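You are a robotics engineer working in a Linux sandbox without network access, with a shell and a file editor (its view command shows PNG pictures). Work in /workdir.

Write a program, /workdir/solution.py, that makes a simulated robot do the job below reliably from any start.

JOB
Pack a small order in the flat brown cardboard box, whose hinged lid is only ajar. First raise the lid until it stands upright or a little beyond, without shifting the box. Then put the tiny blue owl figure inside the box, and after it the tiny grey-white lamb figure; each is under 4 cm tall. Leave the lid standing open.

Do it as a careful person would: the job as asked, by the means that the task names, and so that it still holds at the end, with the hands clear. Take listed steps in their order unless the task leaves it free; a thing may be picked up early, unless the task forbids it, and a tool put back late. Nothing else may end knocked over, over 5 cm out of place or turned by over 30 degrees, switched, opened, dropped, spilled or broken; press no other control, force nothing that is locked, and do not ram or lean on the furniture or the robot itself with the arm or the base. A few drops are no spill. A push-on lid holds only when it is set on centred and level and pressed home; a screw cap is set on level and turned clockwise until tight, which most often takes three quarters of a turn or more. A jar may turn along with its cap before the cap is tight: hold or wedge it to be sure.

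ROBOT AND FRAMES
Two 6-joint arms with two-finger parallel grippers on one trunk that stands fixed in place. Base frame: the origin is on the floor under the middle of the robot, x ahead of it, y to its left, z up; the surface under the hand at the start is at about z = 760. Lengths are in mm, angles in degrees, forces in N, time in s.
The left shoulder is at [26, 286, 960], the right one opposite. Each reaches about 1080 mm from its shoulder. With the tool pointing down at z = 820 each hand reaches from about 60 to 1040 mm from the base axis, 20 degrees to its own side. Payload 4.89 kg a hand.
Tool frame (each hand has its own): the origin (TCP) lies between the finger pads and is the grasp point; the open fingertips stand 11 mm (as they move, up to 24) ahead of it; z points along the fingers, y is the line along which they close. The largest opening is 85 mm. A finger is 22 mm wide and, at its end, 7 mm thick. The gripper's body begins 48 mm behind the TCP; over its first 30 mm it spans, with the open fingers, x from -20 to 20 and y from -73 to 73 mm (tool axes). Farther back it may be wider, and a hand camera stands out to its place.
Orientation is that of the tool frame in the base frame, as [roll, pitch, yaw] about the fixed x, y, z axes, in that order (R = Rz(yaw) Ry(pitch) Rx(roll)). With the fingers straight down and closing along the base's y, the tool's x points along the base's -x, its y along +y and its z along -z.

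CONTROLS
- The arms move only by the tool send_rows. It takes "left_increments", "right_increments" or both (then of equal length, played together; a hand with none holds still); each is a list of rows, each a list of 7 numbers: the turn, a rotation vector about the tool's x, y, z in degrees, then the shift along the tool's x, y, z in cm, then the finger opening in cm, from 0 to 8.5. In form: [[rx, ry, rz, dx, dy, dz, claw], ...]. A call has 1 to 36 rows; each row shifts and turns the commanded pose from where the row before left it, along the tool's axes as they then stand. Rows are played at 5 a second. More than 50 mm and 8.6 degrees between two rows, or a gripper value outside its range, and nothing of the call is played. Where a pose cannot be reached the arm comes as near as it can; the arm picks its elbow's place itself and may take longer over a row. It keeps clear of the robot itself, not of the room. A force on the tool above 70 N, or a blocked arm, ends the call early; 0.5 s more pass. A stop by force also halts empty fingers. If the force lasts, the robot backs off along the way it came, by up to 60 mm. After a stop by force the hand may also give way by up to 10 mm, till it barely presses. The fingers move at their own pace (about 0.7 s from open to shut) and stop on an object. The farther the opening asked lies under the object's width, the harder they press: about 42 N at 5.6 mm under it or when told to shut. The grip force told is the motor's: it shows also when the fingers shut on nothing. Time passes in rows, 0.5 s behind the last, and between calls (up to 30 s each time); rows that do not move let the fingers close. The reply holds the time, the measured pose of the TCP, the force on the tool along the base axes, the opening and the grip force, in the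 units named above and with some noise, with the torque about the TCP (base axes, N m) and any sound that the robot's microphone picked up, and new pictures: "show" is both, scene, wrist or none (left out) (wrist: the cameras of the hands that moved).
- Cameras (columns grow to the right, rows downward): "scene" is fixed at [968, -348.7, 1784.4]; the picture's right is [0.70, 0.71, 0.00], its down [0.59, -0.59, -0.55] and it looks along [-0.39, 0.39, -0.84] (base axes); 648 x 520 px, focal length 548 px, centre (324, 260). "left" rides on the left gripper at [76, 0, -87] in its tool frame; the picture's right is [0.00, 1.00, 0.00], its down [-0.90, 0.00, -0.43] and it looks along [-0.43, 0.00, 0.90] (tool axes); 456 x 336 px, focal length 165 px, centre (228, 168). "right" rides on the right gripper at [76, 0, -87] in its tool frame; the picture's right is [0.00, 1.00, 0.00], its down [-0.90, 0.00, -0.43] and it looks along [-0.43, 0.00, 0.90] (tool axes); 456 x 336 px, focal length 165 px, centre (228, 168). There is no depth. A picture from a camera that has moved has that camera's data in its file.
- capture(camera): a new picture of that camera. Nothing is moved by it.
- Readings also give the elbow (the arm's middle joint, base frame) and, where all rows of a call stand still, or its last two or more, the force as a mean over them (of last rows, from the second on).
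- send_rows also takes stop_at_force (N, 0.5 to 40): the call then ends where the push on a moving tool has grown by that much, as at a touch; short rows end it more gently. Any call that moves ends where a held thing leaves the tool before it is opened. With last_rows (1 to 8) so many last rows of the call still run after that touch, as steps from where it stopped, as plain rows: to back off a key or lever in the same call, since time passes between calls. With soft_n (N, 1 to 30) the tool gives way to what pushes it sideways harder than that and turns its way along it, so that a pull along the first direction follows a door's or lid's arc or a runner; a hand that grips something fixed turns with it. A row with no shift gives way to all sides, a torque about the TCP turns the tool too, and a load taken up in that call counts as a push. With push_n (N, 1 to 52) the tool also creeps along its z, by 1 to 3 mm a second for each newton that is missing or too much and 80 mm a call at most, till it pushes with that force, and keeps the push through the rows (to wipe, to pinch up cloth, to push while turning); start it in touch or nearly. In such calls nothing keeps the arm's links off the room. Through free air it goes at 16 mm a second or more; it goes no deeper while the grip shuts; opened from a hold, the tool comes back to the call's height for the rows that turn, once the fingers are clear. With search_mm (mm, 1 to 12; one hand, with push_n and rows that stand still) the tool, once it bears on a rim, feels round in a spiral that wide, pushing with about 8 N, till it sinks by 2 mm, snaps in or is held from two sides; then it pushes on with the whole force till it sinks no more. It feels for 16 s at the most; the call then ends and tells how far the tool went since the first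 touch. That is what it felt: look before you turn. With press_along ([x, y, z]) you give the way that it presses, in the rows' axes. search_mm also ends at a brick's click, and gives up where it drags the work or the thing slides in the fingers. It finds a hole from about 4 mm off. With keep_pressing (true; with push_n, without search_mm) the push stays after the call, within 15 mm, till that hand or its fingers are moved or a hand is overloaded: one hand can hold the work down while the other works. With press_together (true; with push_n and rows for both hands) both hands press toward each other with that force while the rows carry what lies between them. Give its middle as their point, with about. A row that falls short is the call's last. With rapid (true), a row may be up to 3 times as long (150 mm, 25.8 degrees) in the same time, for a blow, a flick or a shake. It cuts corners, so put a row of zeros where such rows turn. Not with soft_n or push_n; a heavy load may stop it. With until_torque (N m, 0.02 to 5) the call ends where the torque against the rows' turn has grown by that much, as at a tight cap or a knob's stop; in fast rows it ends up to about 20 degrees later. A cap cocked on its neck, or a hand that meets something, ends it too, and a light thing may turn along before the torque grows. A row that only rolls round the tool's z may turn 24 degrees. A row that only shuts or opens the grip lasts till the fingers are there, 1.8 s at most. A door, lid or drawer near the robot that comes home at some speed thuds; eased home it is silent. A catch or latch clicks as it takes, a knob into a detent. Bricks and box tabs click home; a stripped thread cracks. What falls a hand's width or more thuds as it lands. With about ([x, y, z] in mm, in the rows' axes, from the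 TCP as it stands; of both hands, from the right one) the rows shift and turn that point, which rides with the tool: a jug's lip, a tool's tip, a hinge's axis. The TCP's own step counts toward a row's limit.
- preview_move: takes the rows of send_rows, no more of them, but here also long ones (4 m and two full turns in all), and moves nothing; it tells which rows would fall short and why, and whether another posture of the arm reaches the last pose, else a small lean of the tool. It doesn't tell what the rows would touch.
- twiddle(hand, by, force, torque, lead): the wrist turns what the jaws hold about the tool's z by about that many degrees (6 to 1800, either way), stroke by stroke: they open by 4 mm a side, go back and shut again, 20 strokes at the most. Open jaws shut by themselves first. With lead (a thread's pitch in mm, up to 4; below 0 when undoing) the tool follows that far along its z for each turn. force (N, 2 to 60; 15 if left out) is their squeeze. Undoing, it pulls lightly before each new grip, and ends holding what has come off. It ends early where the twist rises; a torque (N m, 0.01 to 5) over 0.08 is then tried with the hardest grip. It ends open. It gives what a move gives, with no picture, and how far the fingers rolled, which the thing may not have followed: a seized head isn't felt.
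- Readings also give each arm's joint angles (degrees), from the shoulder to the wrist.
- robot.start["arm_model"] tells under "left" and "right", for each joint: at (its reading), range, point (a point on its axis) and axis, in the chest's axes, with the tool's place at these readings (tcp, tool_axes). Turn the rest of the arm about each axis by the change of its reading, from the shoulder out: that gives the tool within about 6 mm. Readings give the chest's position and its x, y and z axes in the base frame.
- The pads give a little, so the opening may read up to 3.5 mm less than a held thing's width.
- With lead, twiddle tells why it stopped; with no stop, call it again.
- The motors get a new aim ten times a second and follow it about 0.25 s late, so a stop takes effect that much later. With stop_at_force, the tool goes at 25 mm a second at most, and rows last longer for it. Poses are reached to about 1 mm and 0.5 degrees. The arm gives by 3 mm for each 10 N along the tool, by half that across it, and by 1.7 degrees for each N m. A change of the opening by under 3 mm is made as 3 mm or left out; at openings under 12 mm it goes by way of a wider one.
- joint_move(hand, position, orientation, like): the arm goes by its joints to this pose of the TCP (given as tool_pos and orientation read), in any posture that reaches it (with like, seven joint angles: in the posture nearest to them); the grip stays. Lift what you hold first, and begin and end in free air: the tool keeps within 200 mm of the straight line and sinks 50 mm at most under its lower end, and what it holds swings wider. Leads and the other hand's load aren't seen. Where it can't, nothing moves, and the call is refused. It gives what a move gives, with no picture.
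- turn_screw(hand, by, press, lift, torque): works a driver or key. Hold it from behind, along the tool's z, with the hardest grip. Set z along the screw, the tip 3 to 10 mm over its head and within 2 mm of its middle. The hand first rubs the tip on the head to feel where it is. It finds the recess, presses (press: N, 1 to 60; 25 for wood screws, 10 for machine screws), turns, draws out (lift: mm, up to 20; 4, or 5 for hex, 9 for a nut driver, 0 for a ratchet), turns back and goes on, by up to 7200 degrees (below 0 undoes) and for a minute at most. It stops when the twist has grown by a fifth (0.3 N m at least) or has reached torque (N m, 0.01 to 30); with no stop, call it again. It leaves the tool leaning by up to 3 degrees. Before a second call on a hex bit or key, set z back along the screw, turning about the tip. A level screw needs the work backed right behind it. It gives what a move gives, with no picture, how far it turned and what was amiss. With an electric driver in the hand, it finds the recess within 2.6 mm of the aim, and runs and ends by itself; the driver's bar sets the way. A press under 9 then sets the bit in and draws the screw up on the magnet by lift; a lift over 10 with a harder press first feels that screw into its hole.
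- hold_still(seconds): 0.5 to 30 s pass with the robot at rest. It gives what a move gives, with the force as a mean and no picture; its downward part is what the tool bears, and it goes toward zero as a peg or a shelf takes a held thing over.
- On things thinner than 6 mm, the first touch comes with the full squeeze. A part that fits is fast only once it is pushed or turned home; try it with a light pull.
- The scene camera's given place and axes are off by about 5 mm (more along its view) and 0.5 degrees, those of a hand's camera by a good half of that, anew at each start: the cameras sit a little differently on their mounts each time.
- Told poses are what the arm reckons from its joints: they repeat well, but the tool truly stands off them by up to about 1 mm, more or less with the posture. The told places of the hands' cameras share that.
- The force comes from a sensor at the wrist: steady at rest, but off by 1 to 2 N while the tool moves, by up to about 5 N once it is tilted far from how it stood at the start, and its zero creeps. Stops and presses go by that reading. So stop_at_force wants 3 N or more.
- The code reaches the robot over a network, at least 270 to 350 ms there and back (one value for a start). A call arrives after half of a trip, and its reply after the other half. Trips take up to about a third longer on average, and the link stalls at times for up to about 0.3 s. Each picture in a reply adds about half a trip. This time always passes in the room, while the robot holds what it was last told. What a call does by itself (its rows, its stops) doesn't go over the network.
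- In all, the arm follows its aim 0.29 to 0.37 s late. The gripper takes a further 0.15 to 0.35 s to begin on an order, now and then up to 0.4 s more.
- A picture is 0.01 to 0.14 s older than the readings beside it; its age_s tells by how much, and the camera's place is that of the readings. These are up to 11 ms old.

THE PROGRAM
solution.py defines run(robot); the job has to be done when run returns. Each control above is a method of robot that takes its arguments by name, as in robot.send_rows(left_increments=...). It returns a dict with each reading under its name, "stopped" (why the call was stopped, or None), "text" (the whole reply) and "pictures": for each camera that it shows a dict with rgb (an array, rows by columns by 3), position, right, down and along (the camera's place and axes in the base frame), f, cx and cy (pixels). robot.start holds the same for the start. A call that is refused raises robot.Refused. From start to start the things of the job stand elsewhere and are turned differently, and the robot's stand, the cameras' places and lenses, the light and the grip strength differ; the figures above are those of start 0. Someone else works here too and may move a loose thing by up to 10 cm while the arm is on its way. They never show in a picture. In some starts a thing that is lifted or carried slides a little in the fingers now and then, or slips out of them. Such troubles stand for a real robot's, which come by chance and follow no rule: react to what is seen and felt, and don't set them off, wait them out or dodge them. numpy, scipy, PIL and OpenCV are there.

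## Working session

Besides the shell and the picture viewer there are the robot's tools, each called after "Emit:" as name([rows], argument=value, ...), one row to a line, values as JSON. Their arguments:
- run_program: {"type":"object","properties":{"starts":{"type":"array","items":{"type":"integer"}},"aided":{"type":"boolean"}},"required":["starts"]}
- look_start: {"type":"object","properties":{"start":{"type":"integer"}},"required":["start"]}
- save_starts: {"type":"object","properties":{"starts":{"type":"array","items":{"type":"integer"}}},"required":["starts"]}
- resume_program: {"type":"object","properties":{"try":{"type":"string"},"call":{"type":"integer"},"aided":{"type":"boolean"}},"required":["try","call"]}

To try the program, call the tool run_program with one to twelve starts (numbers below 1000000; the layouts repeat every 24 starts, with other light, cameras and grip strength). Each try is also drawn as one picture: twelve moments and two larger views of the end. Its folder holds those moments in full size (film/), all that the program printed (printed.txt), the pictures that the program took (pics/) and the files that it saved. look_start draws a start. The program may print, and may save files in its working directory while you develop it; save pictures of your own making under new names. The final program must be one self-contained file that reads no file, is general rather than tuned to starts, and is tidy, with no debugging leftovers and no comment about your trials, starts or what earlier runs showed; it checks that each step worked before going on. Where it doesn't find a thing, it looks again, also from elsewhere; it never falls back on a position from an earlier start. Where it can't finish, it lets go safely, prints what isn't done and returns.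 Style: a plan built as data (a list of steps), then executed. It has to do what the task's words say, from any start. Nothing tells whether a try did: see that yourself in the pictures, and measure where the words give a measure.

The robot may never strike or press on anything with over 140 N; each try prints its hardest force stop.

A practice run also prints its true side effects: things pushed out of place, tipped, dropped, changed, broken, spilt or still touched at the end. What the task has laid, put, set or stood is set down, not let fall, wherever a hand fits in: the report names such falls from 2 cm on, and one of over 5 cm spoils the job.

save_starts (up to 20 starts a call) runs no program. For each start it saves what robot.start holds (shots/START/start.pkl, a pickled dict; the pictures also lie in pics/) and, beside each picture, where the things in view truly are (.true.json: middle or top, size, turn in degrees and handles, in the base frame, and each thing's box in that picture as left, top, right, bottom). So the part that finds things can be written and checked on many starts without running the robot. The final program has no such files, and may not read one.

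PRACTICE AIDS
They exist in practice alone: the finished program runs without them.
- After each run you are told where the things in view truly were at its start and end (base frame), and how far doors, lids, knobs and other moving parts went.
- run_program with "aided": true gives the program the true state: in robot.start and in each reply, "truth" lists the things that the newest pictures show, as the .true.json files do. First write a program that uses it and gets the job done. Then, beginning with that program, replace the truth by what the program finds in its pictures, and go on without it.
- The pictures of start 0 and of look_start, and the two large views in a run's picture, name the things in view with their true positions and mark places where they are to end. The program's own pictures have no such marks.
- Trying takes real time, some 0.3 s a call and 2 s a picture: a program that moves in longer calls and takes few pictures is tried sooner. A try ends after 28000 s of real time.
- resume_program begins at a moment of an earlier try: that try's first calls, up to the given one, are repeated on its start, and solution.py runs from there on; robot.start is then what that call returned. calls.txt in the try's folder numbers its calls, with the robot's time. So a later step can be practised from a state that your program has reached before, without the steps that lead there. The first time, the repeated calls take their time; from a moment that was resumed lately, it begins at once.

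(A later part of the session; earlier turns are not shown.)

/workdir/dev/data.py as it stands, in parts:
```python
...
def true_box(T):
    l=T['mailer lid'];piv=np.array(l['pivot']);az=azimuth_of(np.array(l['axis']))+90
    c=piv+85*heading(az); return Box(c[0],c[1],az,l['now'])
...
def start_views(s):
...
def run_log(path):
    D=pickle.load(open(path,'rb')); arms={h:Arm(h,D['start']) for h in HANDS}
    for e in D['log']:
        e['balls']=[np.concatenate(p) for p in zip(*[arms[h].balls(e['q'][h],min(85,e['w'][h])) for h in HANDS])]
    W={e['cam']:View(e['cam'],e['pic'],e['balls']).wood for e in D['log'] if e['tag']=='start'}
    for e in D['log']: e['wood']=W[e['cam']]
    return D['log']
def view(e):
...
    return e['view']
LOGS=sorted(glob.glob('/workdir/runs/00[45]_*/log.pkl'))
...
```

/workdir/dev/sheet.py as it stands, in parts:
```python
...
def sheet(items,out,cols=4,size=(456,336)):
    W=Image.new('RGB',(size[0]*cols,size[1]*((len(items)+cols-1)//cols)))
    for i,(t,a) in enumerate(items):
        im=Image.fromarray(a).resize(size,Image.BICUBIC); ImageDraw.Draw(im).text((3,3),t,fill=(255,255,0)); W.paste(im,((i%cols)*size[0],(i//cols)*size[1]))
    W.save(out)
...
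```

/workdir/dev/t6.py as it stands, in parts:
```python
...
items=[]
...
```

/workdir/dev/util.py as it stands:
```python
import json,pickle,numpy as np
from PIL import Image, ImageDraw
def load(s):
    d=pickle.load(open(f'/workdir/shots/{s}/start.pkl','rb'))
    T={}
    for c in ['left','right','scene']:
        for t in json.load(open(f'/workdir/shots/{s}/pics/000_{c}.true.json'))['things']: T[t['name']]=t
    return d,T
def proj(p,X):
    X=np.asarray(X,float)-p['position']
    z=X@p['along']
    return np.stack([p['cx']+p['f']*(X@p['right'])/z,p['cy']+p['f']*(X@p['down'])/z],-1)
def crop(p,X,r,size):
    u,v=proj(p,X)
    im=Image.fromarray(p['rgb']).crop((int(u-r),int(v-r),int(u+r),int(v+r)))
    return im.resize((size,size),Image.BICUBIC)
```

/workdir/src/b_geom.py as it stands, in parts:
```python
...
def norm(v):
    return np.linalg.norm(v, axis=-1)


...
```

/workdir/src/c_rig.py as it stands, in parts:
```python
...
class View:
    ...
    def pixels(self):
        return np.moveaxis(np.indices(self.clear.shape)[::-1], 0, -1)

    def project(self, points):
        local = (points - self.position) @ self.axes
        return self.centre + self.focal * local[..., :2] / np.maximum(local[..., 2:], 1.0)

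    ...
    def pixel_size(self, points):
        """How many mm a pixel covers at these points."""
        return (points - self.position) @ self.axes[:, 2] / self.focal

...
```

```bash
cd /workdir; cat dev/aided.py dev/data.py dev/sheet.py
```

```text
import pickle
FINGERS = np.array(list(product((-11, 11), (-7, 7), np.arange(-10, 25, 2))), float)
def under_tab(box,R,gap=0.0):
    hinge,axes=box.lid_frame()
    pts=(FINGERS-[0,0,FINGER_TIP])@R.T@axes+[0,183,0]
    top=pts[pts[:,1]<=Box.TAB_END,2].max()
    return hinge+axes@[0,183,-2-top-gap]-R[:,2]*FINGER_TIP
OTHER={'left':'right','right':'left'}
class Job:
    def __init__(s,robot):
        s.rig=Rig(robot); s.T={}; s.log=[]; s.note(robot.start)
        s.park={h:a.solve(np.array([380,560*a.side,1150.]),tool_frame(180,0)) for h,a in s.rig.arms.items()}
        s.placed=[]
        for c,p in robot.start['pictures'].items(): s.log.append(dict(tag='start',cam=c,pic=p,T=dict(s.T),q={h:s.rig.joints(h) for h in HANDS},w={h:s.rig.width(h) for h in HANDS}))
    def note(s,r):
        for t in r['truth']:
            if t['name']=='mailer box' and 'top' in t: continue
            o=s.T.get(t['name'])
            if o and 'centre' in o and 'centre' in t and 'figure' in t['name'] and norm(np.array(o['centre'])-t['centre'])>3: print('  truth moved',t['name'],o['centre'],t['centre'],t.get('tilt'))
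            s.T[t['name']]=t
        l=s.T['mailer lid'];piv=np.array(l['pivot']);az=azimuth_of(np.array(l['axis']))+90
        c=piv+85*heading(az)
        b=Box(c[0],c[1],az,l['now'])
        if hasattr(s,'box') and b.shift_from(s.box)>2: print('  box moved',s.box,b)
        s.box=b
    def look(s,cam,tag):
        r=s.rig.robot.capture(camera=cam); s.note(r)
        s.log.append(dict(tag=tag,cam=cam,pic=r['pictures'][cam],T=dict(s.T),seen=[t['name'] for t in r['truth']],q={h:s.rig.joints(h) for h in HANDS},w={h:s.rig.width(h) for h in HANDS}))
    def space(s,h,opening,blocks=None,parked=True,**kw):
        o=OTHER[h]
        other=s.rig.arms[o].balls(s.park[o],85) if parked else s.rig.balls(o)
        return Space(s.rig.arms[h],opening,other,tuple(s.box.blocks()+s.placed if blocks is None else blocks),**kw)
    def take(s,h):
        o=OTHER[h]
        if np.abs(s.rig.joints(o)-s.park[o]).max()>3: s.rig.travel(s.space(o,85,parked=False),s.park[o])
    def lid_plan(s):
        box=s.box
        for psi,roll,h in sorted(product((0,20,-20,35,-35,50,-50,65,-65),(0,180),HANDS),key=lambda c:abs(c[0])+c[1]/8):
            th=np.linspace(box.lid,101,14);tl=np.linspace(50,5,14)
            Rs=np.array([tool_frame(box.facing+180+psi,t,roll) for t in tl]);ps=np.array([under_tab(replace(box,lid=a),R) for a,R in zip(th,Rs)])
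            ax=box.lid_frame()[1]; p0=under_tab(box,Rs[0],12); ready=p0+ax[:,1]*60
            ax2=replace(box,lid=101).lid_frame()[1]; off=ps[-1]-ax2[:,2]*35
            P=np.vstack([ready,p0,ps,off,off+UP*70]);RR=np.concatenate([Rs[:1],Rs[:1],Rs,Rs[-1:],Rs[-1:]])
            q=s.rig.arms[h].solve(P,RR)
            if s.space(h,0,box.walls(),margin=5,headroom=60).slack(q).min()>=0 and np.abs(np.diff(q,axis=0)).max()<40:
                print('lid plan',h,psi,roll); return h,q,list(zip(P,RR))
    def cam_pose(s,h,cam,R): return s.rig.arms[h].solve(cam-R@HAND_CAMERA,R)
    def box_look(s,h,tag,height=400):
        c=np.array([s.box.x,s.box.y,TABLE]);sp=s.space(h,s.rig.opening[h]);best=None
        for az in range(0,360,30):
            R=tool_frame(az,10); q=s.cam_pose(h,c+UP*height-heading(az)*40+heading(s.box.facing)*(60 if s.box.lid>60 else 0),R)
            if sp.slack(q)>=0:
                cost=norm(q-s.rig.joints(h))
                if best is None or cost<best[0]: best=cost,q
        if best is None: print('no box look'); return
        s.rig.travel(sp,best[1]); s.look(h,tag)
    def open_lid(s):
        h,q,path=s.lid_plan(); s.take(h); s.rig.opening[h]=0
        s.box_look(h,'boxtop')
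        for i in range(3):
            b0=s.box
            h,q,path=s.lid_plan(); s.take(h)
            s.rig.travel(s.space(h,0),q[0]); s.look(h,'ready'); s.look('scene','ready')
            if s.box.shift_from(b0)<3: break
        s.rig.move(h,path[:2],step=15)
        s.rig.move(h,path[2:-2]+[path[-3]],step=20)
        s.rig.move(h,path[-2:],step=20); s.look(h,'lidoff')
        s.box_look(h,'boxopen',420); s.look('scene','boxopen'); print('lid',s.box)
    def grasps(s,X,closing=None):
        out=[]
        for h,tilt,az in product(HANDS,(15,25,33,40),range(-90,91,10)):
            R=tool_frame(az,tilt); low=(FINGER_TIP-10)*cos(tilt)+11*sin(tilt)
            c=np.array([X[0],X[1],max(X[2],TABLE+low+6)]); p=c-10*R[:,2]
            q=s.rig.arms[h].solve(np.array([p,p+UP*75]),np.array([R,R]))
            sl=s.space(h,45,margin=5,headroom=0).slack(q).min()
            if sl>=0: out.append((abs(az-closing if closing is not None else 0)*0.5+tilt*0.5+max(0,45-q[0,2])+(8 if h=='right' else 0),h,az,tilt,p,R,q))
        return sorted(out,key=lambda g:g[0])
    def place_plan(s,h,tilt,p,q_from):
        o,ax=s.box.frame()
        sp=s.space(h,42,margin=8,headroom=-5)
        C=np.array(list(product((-66,-33,0,33,66),(-40,-20,0,20,40),range(0,360,15),(0,8,16,24))),float)
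        C=C[C[:,3]<=tilt]
        R=np.array([tool_frame(az,tilt-dt) for _,_,az,dt in C])
        c=o+np.c_[C[:,:2],0*C[:,0]]@ax.T; P=c-10*R[:,:,2]; P[:,2]=p[2]+3
        q=s.rig.arms[h].solve(P[:,None]+UP*np.array([0,30,60,95.])[:,None],R[:,None])
        cost=norm(q[:,-1]-q_from)*0.5+C[:,3]*12+(abs(C[:,1])+0.3*abs(C[:,0]) if s.placed else -abs(C[:,0])-C[:,1])
        if s.placed: cost[norm((c-s.placed[0].origin)[:,:2])<50]=np.nan
        for i in np.argsort(cost):
            if np.isnan(cost[i]): break
            if sp.slack(q[i]).min()>=0 and s.space(h,25).slack(q[i,-1])>=0:
                print('place',C[i]); return cost[i],P[i],R[i],q[i],c[i]
    def pack(s,name):
        for attempt in range(3):
            X=np.array(s.T[name]['centre']); cl=15 if 'owl' in name else None
            _,h,az,tilt,p,R,q=s.grasps(X,cl)[0]; s.take(h); print(name,X,h,az,tilt)
            sp=s.space(h,85)
            a=heading(az);l=heading(az+90);Rl=tool_frame(az,max(tilt,30))
            for k,(back,side,up) in enumerate([(120,0,300),(110,0,205),(40,60,205),(40,-60,205)]):
                qq=s.cam_pose(h,np.array([X[0],X[1],TABLE+up])-a*back+l*side,Rl)
                if sp.slack(qq)<0: print('no look',k,sp.slack(qq)); continue
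                s.rig.travel(sp,qq); s.look(h,f'{name[:3]}look{k}')
            X=np.array(s.T[name]['centre'])
            for g in s.grasps(X,cl):
                _,h,az,tilt,p,R,q=g
                pl=s.place_plan(h,tilt,p,q[1])
                if pl: break
            s.take(h)
            s.rig.travel(s.space(h,45),q[1]); s.rig.move(h,[(p+UP*45,R)],step=15); s.look(h,name[:3]+'pre')
            if norm(X-s.T[name]['centre'])>3:
                s.rig.move(h,[(p+UP*75,R)]); continue
            print('down',s.rig.follow(h,[(p,R)],step=5,stop_at_force=5),s.rig.pose(h)[0]-p)
            pass
            s.rig.set_fingers(h,0); print('grip',s.rig.width(h),s.rig.reply[h+'_gripper_force'],s.rig.reply[h+'_contact_force'])
            s.rig.holding=True
            try:
                s.rig.move(h,[(p+UP*75,R)],step=15); s.look(h,name[:3]+'held'); print('lifted',s.rig.width(h))
                _,P,R2,q2,c=pl
                s.rig.travel(s.space(h,25),q2[-1],step=30,height_cost=0.01); s.look(h,name[:3]+'over'); print('over',s.rig.width(h))
                s.rig.move(h,[(P+UP*20,R2)],step=15)
            except Trouble as e:
                print('TROUBLE',e,s.rig.pose(h)[0],s.rig.width(h)); s.rig.holding=False
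                s.look(h,'slip'); s.look('scene','slip')
                for hh in (h,OTHER[h]): s.rig.travel(s.space(hh,85,parked=False),s.rig.home[hh])
                s.look('scene','sliphome'); print(s.T[name])
                continue
            print('touch',s.rig.follow(h,[(P-UP*6,R2)],step=2,stop_at_force=3),s.rig.pose(h)[0]-P,s.rig.reply[h+'_contact_force'])
            s.rig.holding=False
            s.rig.set_fingers(h,42)
            s.rig.move(h,[(P+UP*95,R2)],step=15); s.look(h,name[:3]+'placed'); print(s.T[name])
            s.placed.append(Block(c,np.eye(3),(-12,-12,0),(12,12,40)))
            return
def run(robot):
    j=Job(robot)
    try:
        j.open_lid()
        j.pack('owl figure'); j.pack('lamb figure')
        h=min(HANDS,key=lambda h:j.rig.pose(h)[0][2])
        j.box_look(h,'final',420)
        for hh in (h,OTHER[h]): j.rig.travel(j.space(hh,85,parked=False),j.rig.home[hh])
        j.look('scene','home')
    finally:
        pickle.dump(dict(start={k:v for k,v in robot.start.items() if k!='pictures'},log=j.log),open('log.pkl','wb'))
import sys,time,pickle,glob,re,os; sys.path.insert(0,'/workdir/dev')
from util import load
from sheet import sheet
for _f in sorted(glob.glob('/workdir/src/[a-e]_*.py')): exec(compile(open(_f).read(),_f,'exec'))
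def true_box(T):
    l=T['mailer lid'];piv=np.array(l['pivot']);az=azimuth_of(np.array(l['axis']))+90
    c=piv+85*heading(az); return Box(c[0],c[1],az,l['now'])
class FakeRobot:
    def __init__(s,start): s.start=start
def start_views(s):
    d,T=load(s); rig=Rig(FakeRobot(d)); return rig.first_views,T
def run_log(path):
    D=pickle.load(open(path,'rb')); arms={h:Arm(h,D['start']) for h in HANDS}
    for e in D['log']:
        e['balls']=[np.concatenate(p) for p in zip(*[arms[h].balls(e['q'][h],min(85,e['w'][h])) for h in HANDS])]
    W={e['cam']:View(e['cam'],e['pic'],e['balls']).wood for e in D['log'] if e['tag']=='start'}
    for e in D['log']: e['wood']=W[e['cam']]
    return D['log']
def view(e):
    if 'view' not in e: e['view']=View(e['cam'],e['pic'],e['balls'],e['wood'])
    return e['view']
LOGS=sorted(glob.glob('/workdir/runs/00[45]_*/log.pkl'))
def draw_box(v,boxes,k=1):
    im=cv2.resize(v.rgb,None,fx=k,fy=k,interpolation=cv2.INTER_CUBIC)
    for b,c in zip(boxes,[(0,255,0),(0,100,255)]):
        P=box_edges(b)[0]; P=P[~hidden_by(b,P,v.position)]
        for u in (v.project(P)+0.5)*k: 
            if abs(u).max()<5000: cv2.circle(im,(int(u[0]),int(u[1])),1,c,-1)
    return im
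import sys,pickle,numpy as np
from PIL import Image,ImageDraw
def sheet(items,out,cols=4,size=(456,336)):
    W=Image.new('RGB',(size[0]*cols,size[1]*((len(items)+cols-1)//cols)))
    for i,(t,a) in enumerate(items):
        im=Image.fromarray(a).resize(size,Image.BICUBIC); ImageDraw.Draw(im).text((3,3),t,fill=(255,255,0)); W.paste(im,((i%cols)*size[0],(i//cols)*size[1]))
    W.save(out)
if __name__=='__main__':
    L=pickle.load(open(f'/workdir/runs/{sys.argv[1]}/log.pkl','rb'))['log']
    sheet([(e['tag']+' '+e['cam'],e['pic']['rgb']) for e in L if e['cam']!='scene' and e['tag']!='start'],'/workdir/dev/s.png')
```

```bash
cd /workdir; cat dev/util.py dev/t6.py dev/t4.py dev/t3.py; nproc; free -g; python dev/sheet.py 005_start26; python - <<'E'
import sys; sys.path.insert(0,'dev')
from util import load
d,T=load(3)
for k,v in T.items(): print(k,v)
E
```

```text
import json,pickle,numpy as np
from PIL import Image, ImageDraw
def load(s):
    d=pickle.load(open(f'/workdir/shots/{s}/start.pkl','rb'))
    T={}
    for c in ['left','right','scene']:
        for t in json.load(open(f'/workdir/shots/{s}/pics/000_{c}.true.json'))['things']: T[t['name']]=t
    return d,T
def proj(p,X):
    X=np.asarray(X,float)-p['position']
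    z=X@p['along']
    return np.stack([p['cx']+p['f']*(X@p['right'])/z,p['cy']+p['f']*(X@p['down'])/z],-1)
def crop(p,X,r,size):
    u,v=proj(p,X)
    im=Image.fromarray(p['rgb']).crop((int(u-r),int(v-r),int(u+r),int(v+r)))
    return im.resize((size,size),Image.BICUBIC)
from data import *
items=[]
for r,n in [('005_start27','owl'),('005_start24','owl'),('005_start27','lam'),('005_start29','lam')]:
    L=run_log(f'/workdir/runs/{r}/log.pkl'); name={'owl':'owl figure','lam':'lamb figure'}[n]
    es=[next((e for e in L if e['tag']==n+t),None) for t in('look0','look1','look2','look3')]; es=[e for e in es if e]
    X=np.array(es[0]['T'][name]['centre']); vs=[view(e) for e in es]; t0=time.time()
    P,Tn=surface_points(vs,X); print(len(vs),time.time()-t0)
    st=np.arange(-130,130,1.); items.append((r,vs[-1].sample(vs[-1].rgb,vs[-1].project(grid(X[0]+st,X[1]+st,TABLE+10)))))
    for p in (P+[np.zeros((0,3))]*3)[:4]:
        H=np.full((87,87),-99.); ij=((p[:,:2]-X[:2]+130)/3).astype(int); ok=((ij>=0)&(ij<87)).all(1); np.maximum.at(H,tuple(ij[ok].T),p[ok,2]-TABLE)
        im=cv2.applyColorMap(np.clip((H+10)/70*255,0,255).astype(np.uint8),cv2.COLORMAP_TURBO)[...,::-1].copy(); im[H==-99]=0
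        items.append(('',cv2.resize(im,None,fx=4,fy=4,interpolation=cv2.INTER_NEAREST)))
sheet(items,'/workdir/dev/s.png',5,(348,348))
from data import *
def err(b,t): return np.round([b.x-t.x,b.y-t.y,(b.facing-t.facing+180)%360-180,b.lid-t.lid],1)
rng=np.random.default_rng(0)
for p in LOGS:
    L=run_log(p); out=[]
    for tags in (['boxtop'],['ready'],['boxtop','ready'],['lidoff'],['lidoff','boxopen'],['owlover'],['owlplaced'],['lamover'],['final']):
        es=[next((e for e in L if e['tag']==t and e['cam']!='scene'),None) for t in tags]
        if None in es: continue
        t=true_box(es[0]['T']); g=Box(t.x+rng.normal()*6,t.y+rng.normal()*6,t.facing+rng.normal()*2,t.lid+rng.normal()*3)
        b,sup=fit_box(g,[view(e) for e in es],fit_lid=tags[0][:3] not in ('owl','lam')); out.append(f"{'+'.join(tags)} {b.shift_from(t):.0f}/{b.lid-t.lid:.0f} s{sup:.2f}")
    print(p[18:25],' | '.join(out))
from data import *
def err(b,t): return np.round([b.x-t.x,b.y-t.y,(b.facing-t.facing+180)%360-180,b.lid-t.lid],1)
for s in range(24):
    V,T=start_views(s); t=true_box(T); vs=list(V.values()); t0=time.time()
    fits=sorted([fit_box(g,vs) for g in box_guesses(vs,(25,))],key=lambda f:-f[1])
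    b,sup=fit_box(fits[0][0],vs,(7,5,4,3,3))
    wrong=max([f[1] for f in fits if f[0].shift_from(t)>25],default=0)
    print(s,err(b,t),round(sup,2),'wrong',round(wrong,2),round(time.time()-t0,1))
2
               total        used        free      shared  buff/cache   available
Mem:               3           0           3           0           0           3
Swap:              0           0           0
mailer lid {'name': 'mailer lid', 'centre': [446.0, -87.0, 857.0], 'handles': [[406.0, -158.0, 895.0]], 'moves': 'turns', 'axis': [-0.87, 0.49, 0.0], 'pivot': [488.0, -11.0, 821.0], 'now': 23.6, 'shut_open': [0.0, 115.0], 'box': [165, 236, 272, 336]}
owl figure {'name': 'owl figure', 'centre': [869.0, 132.0, 777.0], 'size': [19.0, 17.0, 34.0], 'yaw': -148.0, 'tilt': 0, 'foot_top_z': [760.0, 794.0], 'box': [445, 373, 457, 387]}
lamb figure {'name': 'lamb figure', 'centre': [1019.0, 147.0, 779.0], 'size': [22.0, 19.0, 38.0], 'yaw': 163.0, 'tilt': 0, 'foot_top_z': [760.0, 798.0], 'box': [514, 423, 529, 440]}
postal scale tare button {'name': 'postal scale tare button', 'centre': [524.0, -365.0, 779.0], 'handles': [[524.0, -365.0, 781.0]], 'moves': 'slides', 'axis': [0.0, 0.0, -1.0], 'now': -0.0, 'shut_open': [0.0, 2.0], 'box': [118, 416, 128, 426]}
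postal scale {'name': 'postal scale', 'centre': [610.0, -310.0, 769.0], 'size': [170.0, 220.0, 18.0], 'yaw': -90.0, 'tilt': 0, 'foot_top_z': [760.0, 778.0], 'box': [106, 369, 248, 514]}
flamingo pencil pouch flap {'name': 'flamingo pencil pouch flap', 'centre': [640.0, 272.0, 773.0], 'handles': [[688.0, 268.0, 774.0]], 'moves': 'turns', 'axis': [-0.14, -0.99, -0.02], 'pivot': [604.0, 385.0, 767.0], 'now': -0.0, 'shut_open': [0.0, 40.0], 'box': [357, 233, 461, 314]}
bead cup {'name': 'bead cup', 'centre': [590.0, -510.0, 803.0], 'size': [68.0, 66.0, 85.0], 'yaw': -90.0, 'tilt': 0, 'foot_top_z': [760.0, 845.0], 'box': [29, 473, 88, 520]}
gem painting kit {'name': 'gem painting kit', 'centre': [717.0, 210.0, 770.0], 'size': [247.0, 168.0, 20.0], 'yaw': -90.0, 'tilt': 0, 'foot_top_z': [759.0, 781.0], 'box': [376, 267, 454, 354]}
```

View /workdir/dev/s.png

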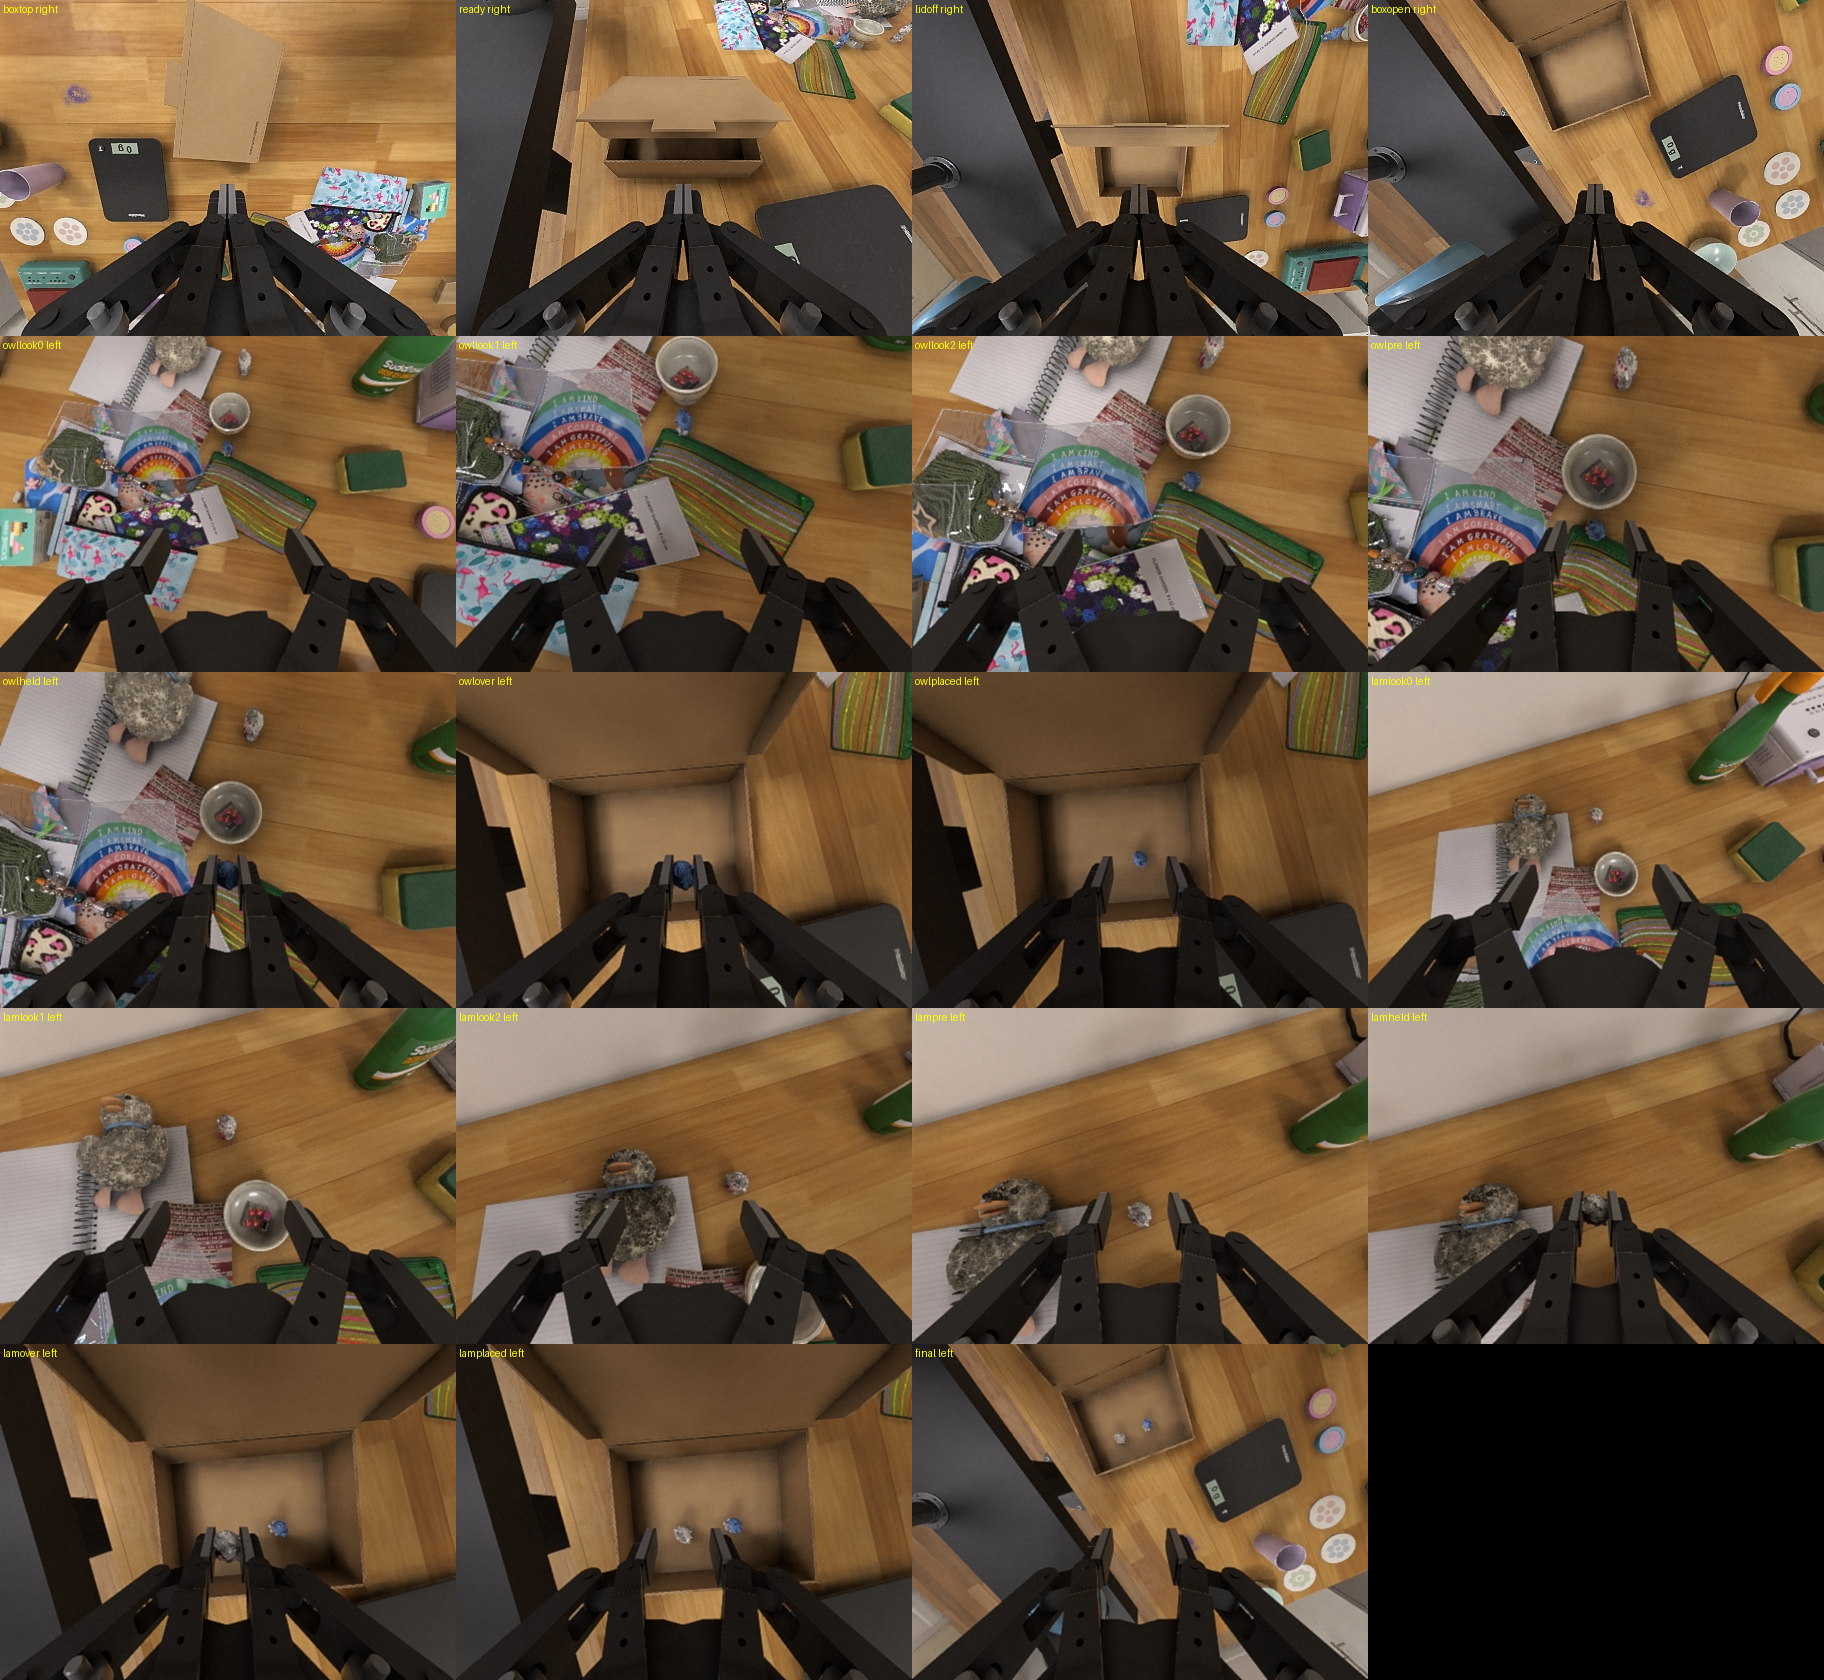

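View /workdir/start0/pics/000_scene.png

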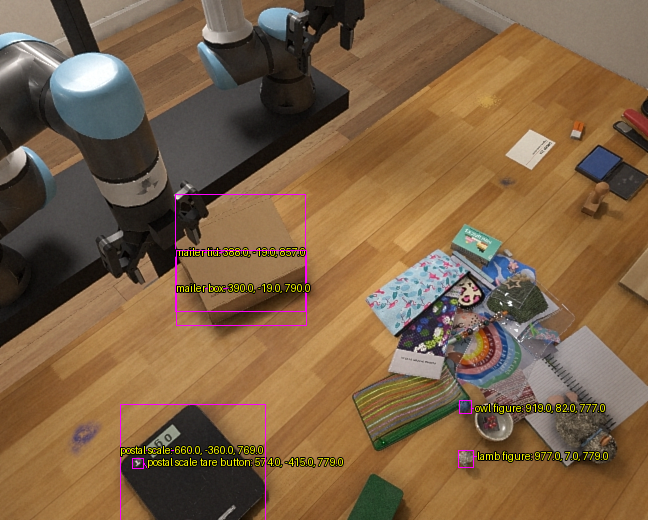

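```bash
cd /workdir/dev; cat > t7.py <<'E'
from data import *
items=[]
np.set_printoptions(precision=2,suppress=True,linewidth=160)
for name in ('owl figure','lamb figure'):
  for s in range(24):
    V,T=start_views(s); v=V['scene']; X=np.array(T[name]['centre']); u=v.project(X)
    st=np.arange(-20,20,0.25); px=u+np.stack(np.meshgrid(st,st),-1)
    im=cv2.remap(v.rgb,px.astype(np.float32),None,cv2.INTER_CUBIC)
    items.append((str(s),im))
sheet(items,'/workdir/dev/s.png',12,(160,160))
E
python t7.py
```

```text
(no output)
```

View /workdir/dev/s.png

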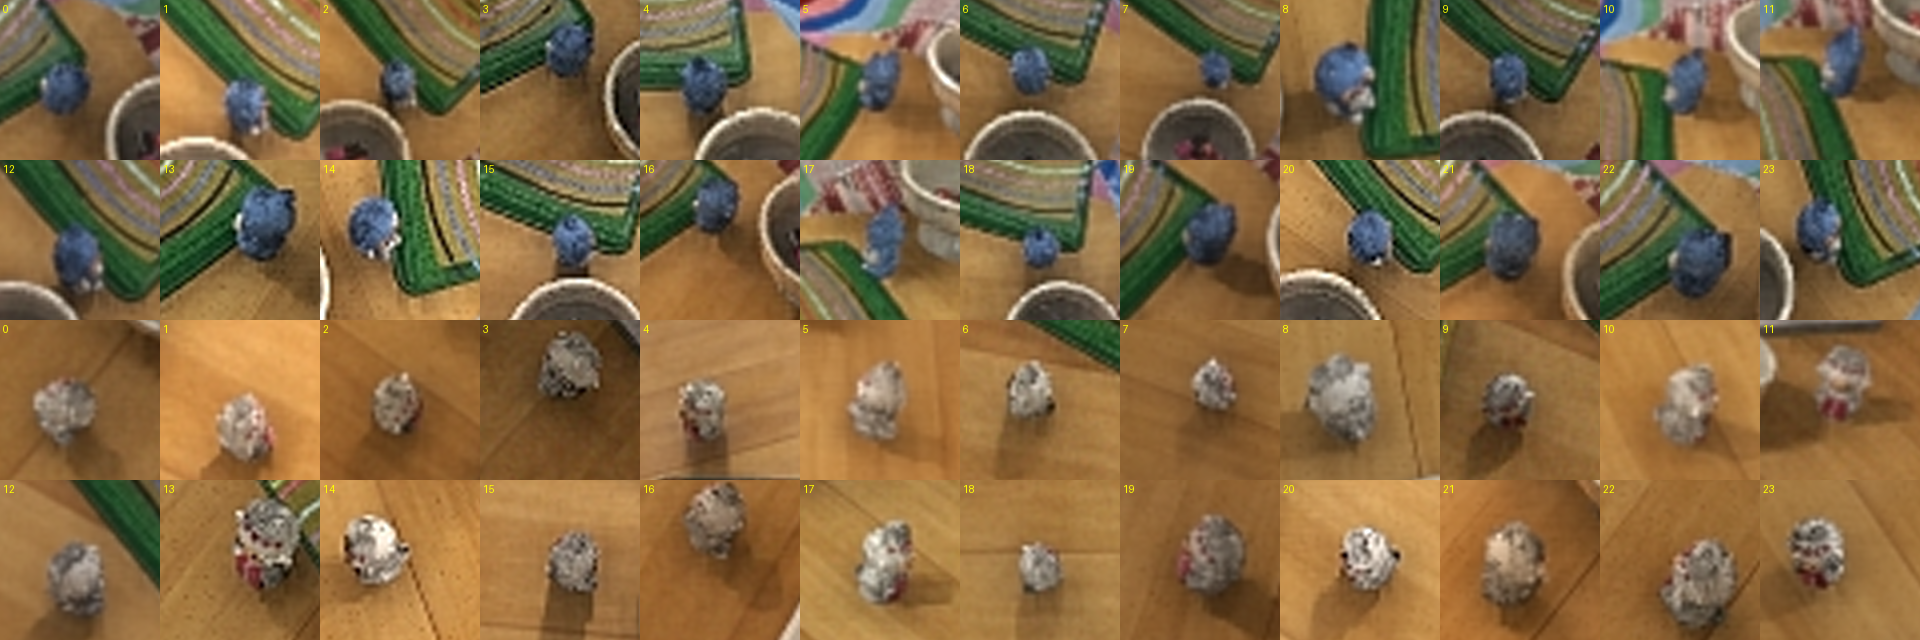

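```bash
cd /workdir/dev; cat > t8.py <<'E'
from data import *
np.set_printoptions(precision=2,suppress=True,linewidth=160)
def blob(v,X,name):
    u=v.project(X); ps=v.pixel_size(X); r=int(22/ps)+2
    px=v.pixels(); m=norm(px-u)<r
    t=cv2.GaussianBlur(v.tone,(0,0),4/ps)
    k=np.where(m&(v.clear>0),t[...,2] if 'owl' in name else t[...,2]-0.5*np.minimum(t[...,1]+0.3,0)*3,9); c=np.array(np.unravel_index(k.argmin(),k.shape))[::-1]
    m=norm(px-c)<6.5/ps
    return v.tone[m],(c-u)*ps
for name in ('owl figure','lamb figure'):
  print(name)
  for s in range(24):
    V,T=start_views(s); v=V['scene']; X=np.array(T[name]['centre'])
    t,off=blob(v,X,name); print(s,np.median(t,0),t.std(0),'wood',v.wood,off)
  for p in LOGS:
    L=run_log(p)
    for e in L:
        if e['tag'] in (name[:3]+'look1',name[:3]+'placed'):
            v=view(e); X=np.array(e['T'][name]['centre']); t,off=blob(v,X,name); print(p[18:25],e['tag'],np.median(t,0),t.std(0),'wood',v.wood,off)
E
python t8.py
```

```text
owl figure
0 [-0.35 -0.52 -0.82] [0.13 0.02 0.02] wood [4.78 0.32 0.56] [-7.66  2.35]
1 [-0.37 -0.49 -0.78] [0.16 0.05 0.03] wood [5.02 0.34 0.55] [ 1.75 10.33]
2 [-0.21 -0.46 -0.74] [0.15 0.03 0.02] wood [4.79 0.35 0.61] [-1.44  0.92]
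3 [-0.37 -0.51 -0.82] [0.14 0.03 0.02] wood [4.76 0.31 0.57] [  5.49 -17.29]
4 [-0.44 -0.52 -0.81] [0.12 0.02 0.02] wood [4.82 0.29 0.56] [-8.55  0.55]
5 [-0.2  -0.49 -0.81] [0.11 0.03 0.02] wood [4.83 0.34 0.61] [ 0.64 -3.45]
6 [-0.38 -0.5  -0.77] [0.13 0.03 0.03] wood [4.87 0.29 0.54] [-4.69 -5.31]
7 [-0.34 -0.46 -0.77] [0.11 0.04 0.04] wood [4.73 0.31 0.53] [10.04 -6.44]
8 [-0.11 -0.51 -0.8 ] [0.11 0.05 0.03] wood [4.81 0.27 0.52] [-6.02 -2.72]
9 [-0.25 -0.52 -0.77] [0.08 0.04 0.03] wood [4.68 0.3  0.53] [-6.27 -3.79]
10 [-0.17 -0.53 -0.86] [0.05 0.03 0.02] wood [4.79 0.35 0.64] [ 3.87 -1.5 ]
11 [-0.16 -0.52 -0.86] [0.11 0.06 0.04] wood [4.71 0.34 0.62] [  1.52 -13.83]
12 [-0.35 -0.52 -0.78] [0.2  0.03 0.02] wood [4.73 0.31 0.49] [-1.8   4.72]
13 [-0.14 -0.53 -0.81] [0.14 0.02 0.02] wood [4.79 0.28 0.57] [10.25 -9.68]
14 [-0.44 -0.52 -0.81] [0.19 0.03 0.03] wood [5.02 0.31 0.54] [-11.52  -6.57]
15 [-0.28 -0.52 -0.79] [0.18 0.03 0.02] wood [4.85 0.32 0.53] [6.57 0.04]
16 [-0.17 -0.54 -0.84] [0.12 0.02 0.02] wood [4.66 0.39 0.65] [ -2.23 -20.59]
17 [-0.3  -0.51 -0.84] [0.05 0.05 0.03] wood [4.86 0.29 0.61] [ 2.07 -3.21]
18 [-0.27 -0.5  -0.79] [0.11 0.03 0.03] wood [4.87 0.28 0.52] [1.18 3.78]
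19 [-0.25 -0.53 -0.84] [0.17 0.03 0.02] wood [4.58 0.36 0.61] [ 3.75 -4.61]
20 [-0.41 -0.5  -0.77] [0.12 0.02 0.02] wood [5.03 0.29 0.5 ] [ 4.17 -2.32]
21 [-0.33 -0.53 -0.82] [0.07 0.02 0.02] wood [4.77 0.41 0.67] [-3.63 -1.32]
22 [-0.51 -0.49 -0.79] [0.13 0.03 0.03] wood [4.87 0.31 0.58] [8.72 5.64]
23 [-0.3  -0.49 -0.77] [0.17 0.05 0.04] wood [4.78 0.3  0.52] [-9.56 -6.12]
start0/ owlplaced [-0.76 -0.53 -0.85] [0.27 0.03 0.03] wood [4.74 0.38 0.61] [-0.87  3.18]
start1/ owllook1 [-0.19 -0.54 -0.88] [0.12 0.02 0.02] wood [4.9  0.32 0.61] [ 2.21 -2.45]
start1/ owlplaced [-0.6  -0.51 -0.86] [0.22 0.03 0.02] wood [4.9  0.32 0.61] [0.27 4.75]
start24 owllook1 [-0.02 -0.55 -0.84] [0.16 0.03 0.02] wood [4.83 0.27 0.56] [-4.07  7.91]
start24 owlplaced [-0.16 -0.44 -0.8 ] [0.3  0.09 0.06] wood [4.83 0.27 0.56] [-2.62 16.14]
start26 owllook1 [-0.32 -0.56 -0.88] [0.15 0.02 0.03] wood [4.73 0.32 0.57] [ 0.11 -4.56]
start26 owlplaced [-0.5  -0.55 -0.87] [0.19 0.02 0.02] wood [4.73 0.32 0.57] [ 0.62 -1.01]
start27 owllook1 [-0.22 -0.56 -0.89] [0.14 0.02 0.02] wood [4.54 0.34 0.63] [-0.34 -1.08]
start27 owlplaced [-0.29 -0.55 -0.88] [0.16 0.02 0.02] wood [4.54 0.34 0.63] [-0.64  1.98]
start28 owllook1 [-0.2  -0.55 -0.88] [0.16 0.03 0.03] wood [4.83 0.34 0.59] [-3.72 -2.09]
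start28 owlplaced [-0.23 -0.54 -0.87] [0.12 0.02 0.01] wood [4.83 0.34 0.59] [-1.41  1.77]
start29 owllook1 [-0.18 -0.55 -0.89] [0.16 0.03 0.03] wood [4.87 0.33 0.65] [ 2.28 -3.07]
start29 owlplaced [-0.46 -0.5  -0.82] [0.14 0.03 0.02] wood [4.87 0.33 0.65] [0.51 2.12]
start30 owllook1 [-0.37 -0.55 -0.85] [0.17 0.02 0.02] wood [4.89 0.29 0.58] [-2.04 -4.43]
start30 owlplaced [-0.34 -0.55 -0.87] [0.1  0.02 0.02] wood [4.89 0.29 0.58] [-0.92 -0.29]
start31 owllook1 [-0.11 -0.55 -0.88] [0.16 0.02 0.03] wood [4.86 0.27 0.61] [ 3.4  -2.91]
start31 owlplaced [-0.14 -0.54 -0.87] [0.17 0.02 0.02] wood [4.86 0.27 0.61] [1.84 0.69]
start32 owllook1 [-0.26 -0.55 -0.87] [0.12 0.02 0.02] wood [4.75 0.3  0.56] [-1.91 -7.83]
lamb figure
0 [ 0.12 -0.22 -0.45] [0.09 0.01 0.01] wood [4.78 0.32 0.56] [-7.18  1.41]
1 [ 0.04 -0.2  -0.43] [0.1  0.03 0.01] wood [5.02 0.34 0.55] [2.68 9.27]
2 [-0.11 -0.2  -0.4 ] [0.09 0.04 0.01] wood [4.79 0.35 0.61] [-1.61  1.48]
3 [ 0.03 -0.22 -0.43] [0.12 0.01 0.01] wood [4.76 0.31 0.57] [  3.6  -18.93]
4 [ 0.09 -0.21 -0.43] [0.16 0.04 0.02] wood [4.82 0.29 0.56] [-7.72  0.17]
5 [ 0.29 -0.23 -0.48] [0.08 0.01 0.01] wood [4.83 0.34 0.61] [-2.   -4.09]
6 [ 0.12 -0.23 -0.43] [0.12 0.01 0.02] wood [4.87 0.29 0.54] [-3.64 -7.16]
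7 [-0.06 -0.22 -0.45] [0.12 0.03 0.01] wood [4.73 0.31 0.53] [  7.6  -10.18]
8 [ 0.27 -0.24 -0.46] [0.11 0.01 0.01] wood [4.81 0.27 0.52] [-6.36 -5.66]
9 [-0.1  -0.22 -0.44] [0.19 0.05 0.02] wood [4.68 0.3  0.53] [-6.2  -3.28]
10 [ 0.31 -0.25 -0.52] [0.11 0.02 0.01] wood [4.79 0.35 0.64] [ 3.46 -2.89]
11 [-0.41  0.11 -0.52] [0.28 0.17 0.05] wood [4.71 0.34 0.62] [-2.58  1.78]
12 [ 0.19 -0.23 -0.42] [0.18 0.01 0.01] wood [4.73 0.31 0.49] [-1.29  3.25]
13 [-0.04 -0.21 -0.46] [0.13 0.07 0.02] wood [4.79 0.28 0.57] [  9.24 -11.43]
14 [ 0.18 -0.23 -0.45] [0.19 0.02 0.01] wood [5.02 0.31 0.54] [-9.48 -4.71]
15 [ 0.02 -0.23 -0.44] [0.09 0.01 0.01] wood [4.85 0.32 0.53] [ 6.69 -1.89]
16 [ 0.17 -0.23 -0.47] [0.09 0.02 0.02] wood [4.66 0.39 0.65] [ -3.41 -20.89]
17 [ 0.33 -0.23 -0.51] [0.11 0.03 0.01] wood [4.86 0.29 0.61] [ 2.32 -2.63]
18 [ 0.08 -0.22 -0.43] [0.11 0.01 0.01] wood [4.87 0.28 0.52] [-1.67  1.83]
19 [ 0.07 -0.22 -0.49] [0.09 0.04 0.01] wood [4.58 0.36 0.61] [ 3.1  -1.13]
20 [ 0.14 -0.22 -0.43] [0.13 0.01 0.01] wood [5.03 0.29 0.5 ] [ 4.13 -2.48]
21 [ 0.24 -0.24 -0.46] [0.13 0.01 0.02] wood [4.77 0.41 0.67] [-3.65 -3.51]
22 [-0.16 -0.19 -0.44] [0.08 0.03 0.02] wood [4.87 0.31 0.58] [8.16 3.74]
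23 [-0.05 -0.21 -0.44] [0.19 0.05 0.02] wood [4.78 0.3  0.52] [-8.66 -7.67]
start0/ lamlook1 [ 0.01 -0.19 -0.51] [0.1  0.06 0.01] wood [4.74 0.38 0.61] [ 1.29 -0.91]
start1/ lamlook1 [ 0.11 -0.18 -0.51] [0.18 0.1  0.02] wood [4.86 0.35 0.64] [ 2.79 -3.12]
start1/ lamplaced [ 0.37 -0.26 -0.52] [0.16 0.01 0.02] wood [4.86 0.35 0.64] [ 0.69 -1.18]
start24 lamlook1 [ 0.13 -0.19 -0.5 ] [0.08 0.05 0.01] wood [4.83 0.27 0.56] [-1.54  0.67]
start24 lamplaced [-0.21 -0.28 -0.61] [0.38 0.09 0.12] wood [4.83 0.27 0.56] [ 6.52 22.49]
start26 lamlook1 [ 0.18 -0.22 -0.51] [0.18 0.06 0.01] wood [4.73 0.32 0.57] [-0.71 -2.92]
start26 lamplaced [ 0.16 -0.26 -0.51] [0.12 0.01 0.01] wood [4.73 0.32 0.57] [-1.2   0.34]
start27 lamlook1 [ 0.27 -0.25 -0.52] [0.13 0.03 0.01] wood [4.54 0.34 0.63] [0.62 2.02]
start27 lamplaced [ 0.19 -0.25 -0.53] [0.1  0.02 0.01] wood [4.54 0.34 0.63] [-1.69  3.45]
start28 lamlook1 [ 0.35 -0.25 -0.51] [0.18 0.01 0.01] wood [4.83 0.34 0.59] [-1.21 -2.72]
start28 lamplaced [-0.   -0.25 -0.51] [0.07 0.03 0.01] wood [4.83 0.34 0.59] [-1.85 -0.89]
start29 lamlook1 [-0.03 -0.19 -0.5 ] [0.1  0.06 0.01] wood [4.87 0.33 0.65] [ 3.  -2.7]
start29 lamplaced [ 0.14 -0.24 -0.5 ] [0.09 0.01 0.01] wood [4.87 0.33 0.65] [-0.8   0.23]
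start30 lamlook1 [ 0.33 -0.25 -0.5 ] [0.13 0.02 0.01] wood [4.89 0.29 0.58] [-0.25 -3.5 ]
start30 lamplaced [-0.26 -0.24 -0.48] [0.27 0.02 0.01] wood [4.89 0.29 0.58] [0.71 0.12]
start31 lamlook1 [ 0.26 -0.24 -0.52] [0.07 0.02 0.01] wood [4.79 0.32 0.65] [-1.48  1.11]
start31 lamplaced [-0.1  -0.24 -0.51] [0.07 0.01 0.01] wood [4.79 0.32 0.65] [-5.63  0.19]
```

```bash
cd /workdir/dev; cat > t9.py <<'E'
from data import *
np.set_printoptions(precision=0,suppress=True,linewidth=160)
names=set()
for s in range(24):
    d,T=load(s); names|=set(T)
    o=np.array(T['owl figure']['centre']); l=np.array(T['lamb figure']['centre']); b=true_box(T)
    print(s,'owl',o[:2],round(T['owl figure']['yaw']),'lamb',l[:2],round(T['lamb figure']['yaw']),'rel',(l-o)[:2],'bottle d',round(norm((l-o)[:2]-[181,-242])),'duck d',round(norm((l-o)[:2]-[171,119])),'box',round(b.x),round(b.y),round(b.facing))
print(names)
items=[]
for s in (2,5,8,11,13,16):
    d,T=load(s); items.append((str(s),d['pictures']['scene']['rgb']))
sheet(items,'/workdir/dev/s.png',3,(648,520))
E
python t9.py
```

```text
0 owl [919.  82.] -148 lamb [977.   7.] -130 rel [ 58. -75.] bottle d 207 duck d 225 box 390 -19 165
1 owl [869.  32.] -148 lamb [902. -90.] -145 rel [  33. -122.] bottle d 191 duck d 278 box 339 -69 207
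2 owl [869. 132.] -148 lamb [1035.  130.] -152 rel [166.  -2.] bottle d 240 duck d 121 box 426 -71 260
3 owl [869. 132.] -148 lamb [1019.  147.] 163 rel [150.  15.] bottle d 259 duck d 106 box 446 -85 241
4 owl [869.  32.] -148 lamb [679. -68.] 28 rel [-190. -100.] bottle d 397 duck d 422 box 368 64 -87
5 owl [869.  82.] -148 lamb [985. -11.] -135 rel [116. -93.] bottle d 163 duck d 219 box 362 -98 205
6 owl [869.  32.] -148 lamb [ 856. -106.] -14 rel [ -13. -138.] bottle d 220 duck d 316 box 419 -109 -35
7 owl [869.  32.] -148 lamb [1010.  -89.] -141 rel [ 141. -121.] bottle d 127 duck d 242 box 318 -65 5
8 owl [919.  82.] -148 lamb [998.   0.] 17 rel [ 79. -82.] bottle d 190 duck d 221 box 456 90 40
9 owl [919. -18.] -148 lamb [ 925. -176.] 127 rel [   6. -158.] bottle d 194 duck d 322 box 387 -164 18
10 owl [869.  82.] -148 lamb [908. -49.] 64 rel [  39. -131.] bottle d 180 duck d 283 box 370 105 243
11 owl [869. -18.] -148 lamb [996. -30.] -49 rel [127. -12.] bottle d 236 duck d 138 box 434 -131 254
12 owl [869.  32.] -148 lamb [866. -52.] -13 rel [ -3. -84.] bottle d 243 duck d 267 box 392 -5 -49
13 owl [869.  32.] -148 lamb [ 766. -147.] -10 rel [-103. -179.] bottle d 291 duck d 405 box 428 72 70
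14 owl [869.  82.] -148 lamb [938. -86.] 84 rel [  69. -168.] bottle d 134 duck d 305 box 505 -137 256
15 owl [869.  32.] -148 lamb [903. -30.] -38 rel [ 34. -62.] bottle d 232 duck d 227 box 422 10 206
16 owl [869.  82.] -148 lamb [990. -30.] -120 rel [ 121. -112.] bottle d 143 duck d 236 box 326 23 -47
17 owl [869.  32.] -148 lamb [886. -83.] 23 rel [  17. -115.] bottle d 207 duck d 280 box 417 -75 -70
18 owl [869.  82.] -148 lamb [939. -37.] -127 rel [  70. -119.] bottle d 166 duck d 259 box 315 -43 104
19 owl [869. -18.] -148 lamb [ 991. -107.] -72 rel [122. -89.] bottle d 164 duck d 214 box 348 -28 34
20 owl [919.  32.] -148 lamb [935. -94.] 51 rel [  16. -126.] bottle d 202 duck d 290 box 561 -140 167
21 owl [869.  32.] -148 lamb [908. -36.] 173 rel [ 39. -68.] bottle d 225 duck d 229 box 331 -149 259
22 owl [869.  32.] -148 lamb [917. -85.] -93 rel [  48. -117.] bottle d 183 duck d 266 box 560 -211 92
23 owl [869.  82.] -148 lamb [960. -34.] 130 rel [  91. -116.] bottle d 155 duck d 248 box 442 -108 46
{'highlighter cap', 'postal scale tare button', 'wrapped leopard purse', 'beaded pen', 'owl figure', 'flamingo pencil pouch zip slider', 'knitted tote bag', 'flower key charm', 'toy brick box', 'postal scale', 'gel pen', 'satin pouch', 'square highlighter', 'small eraser', 'mailer box', 'flamingo pencil pouch flap', 'mailer lid', 'lamb figure', 'bead cup', 'gem painting kit'}
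```

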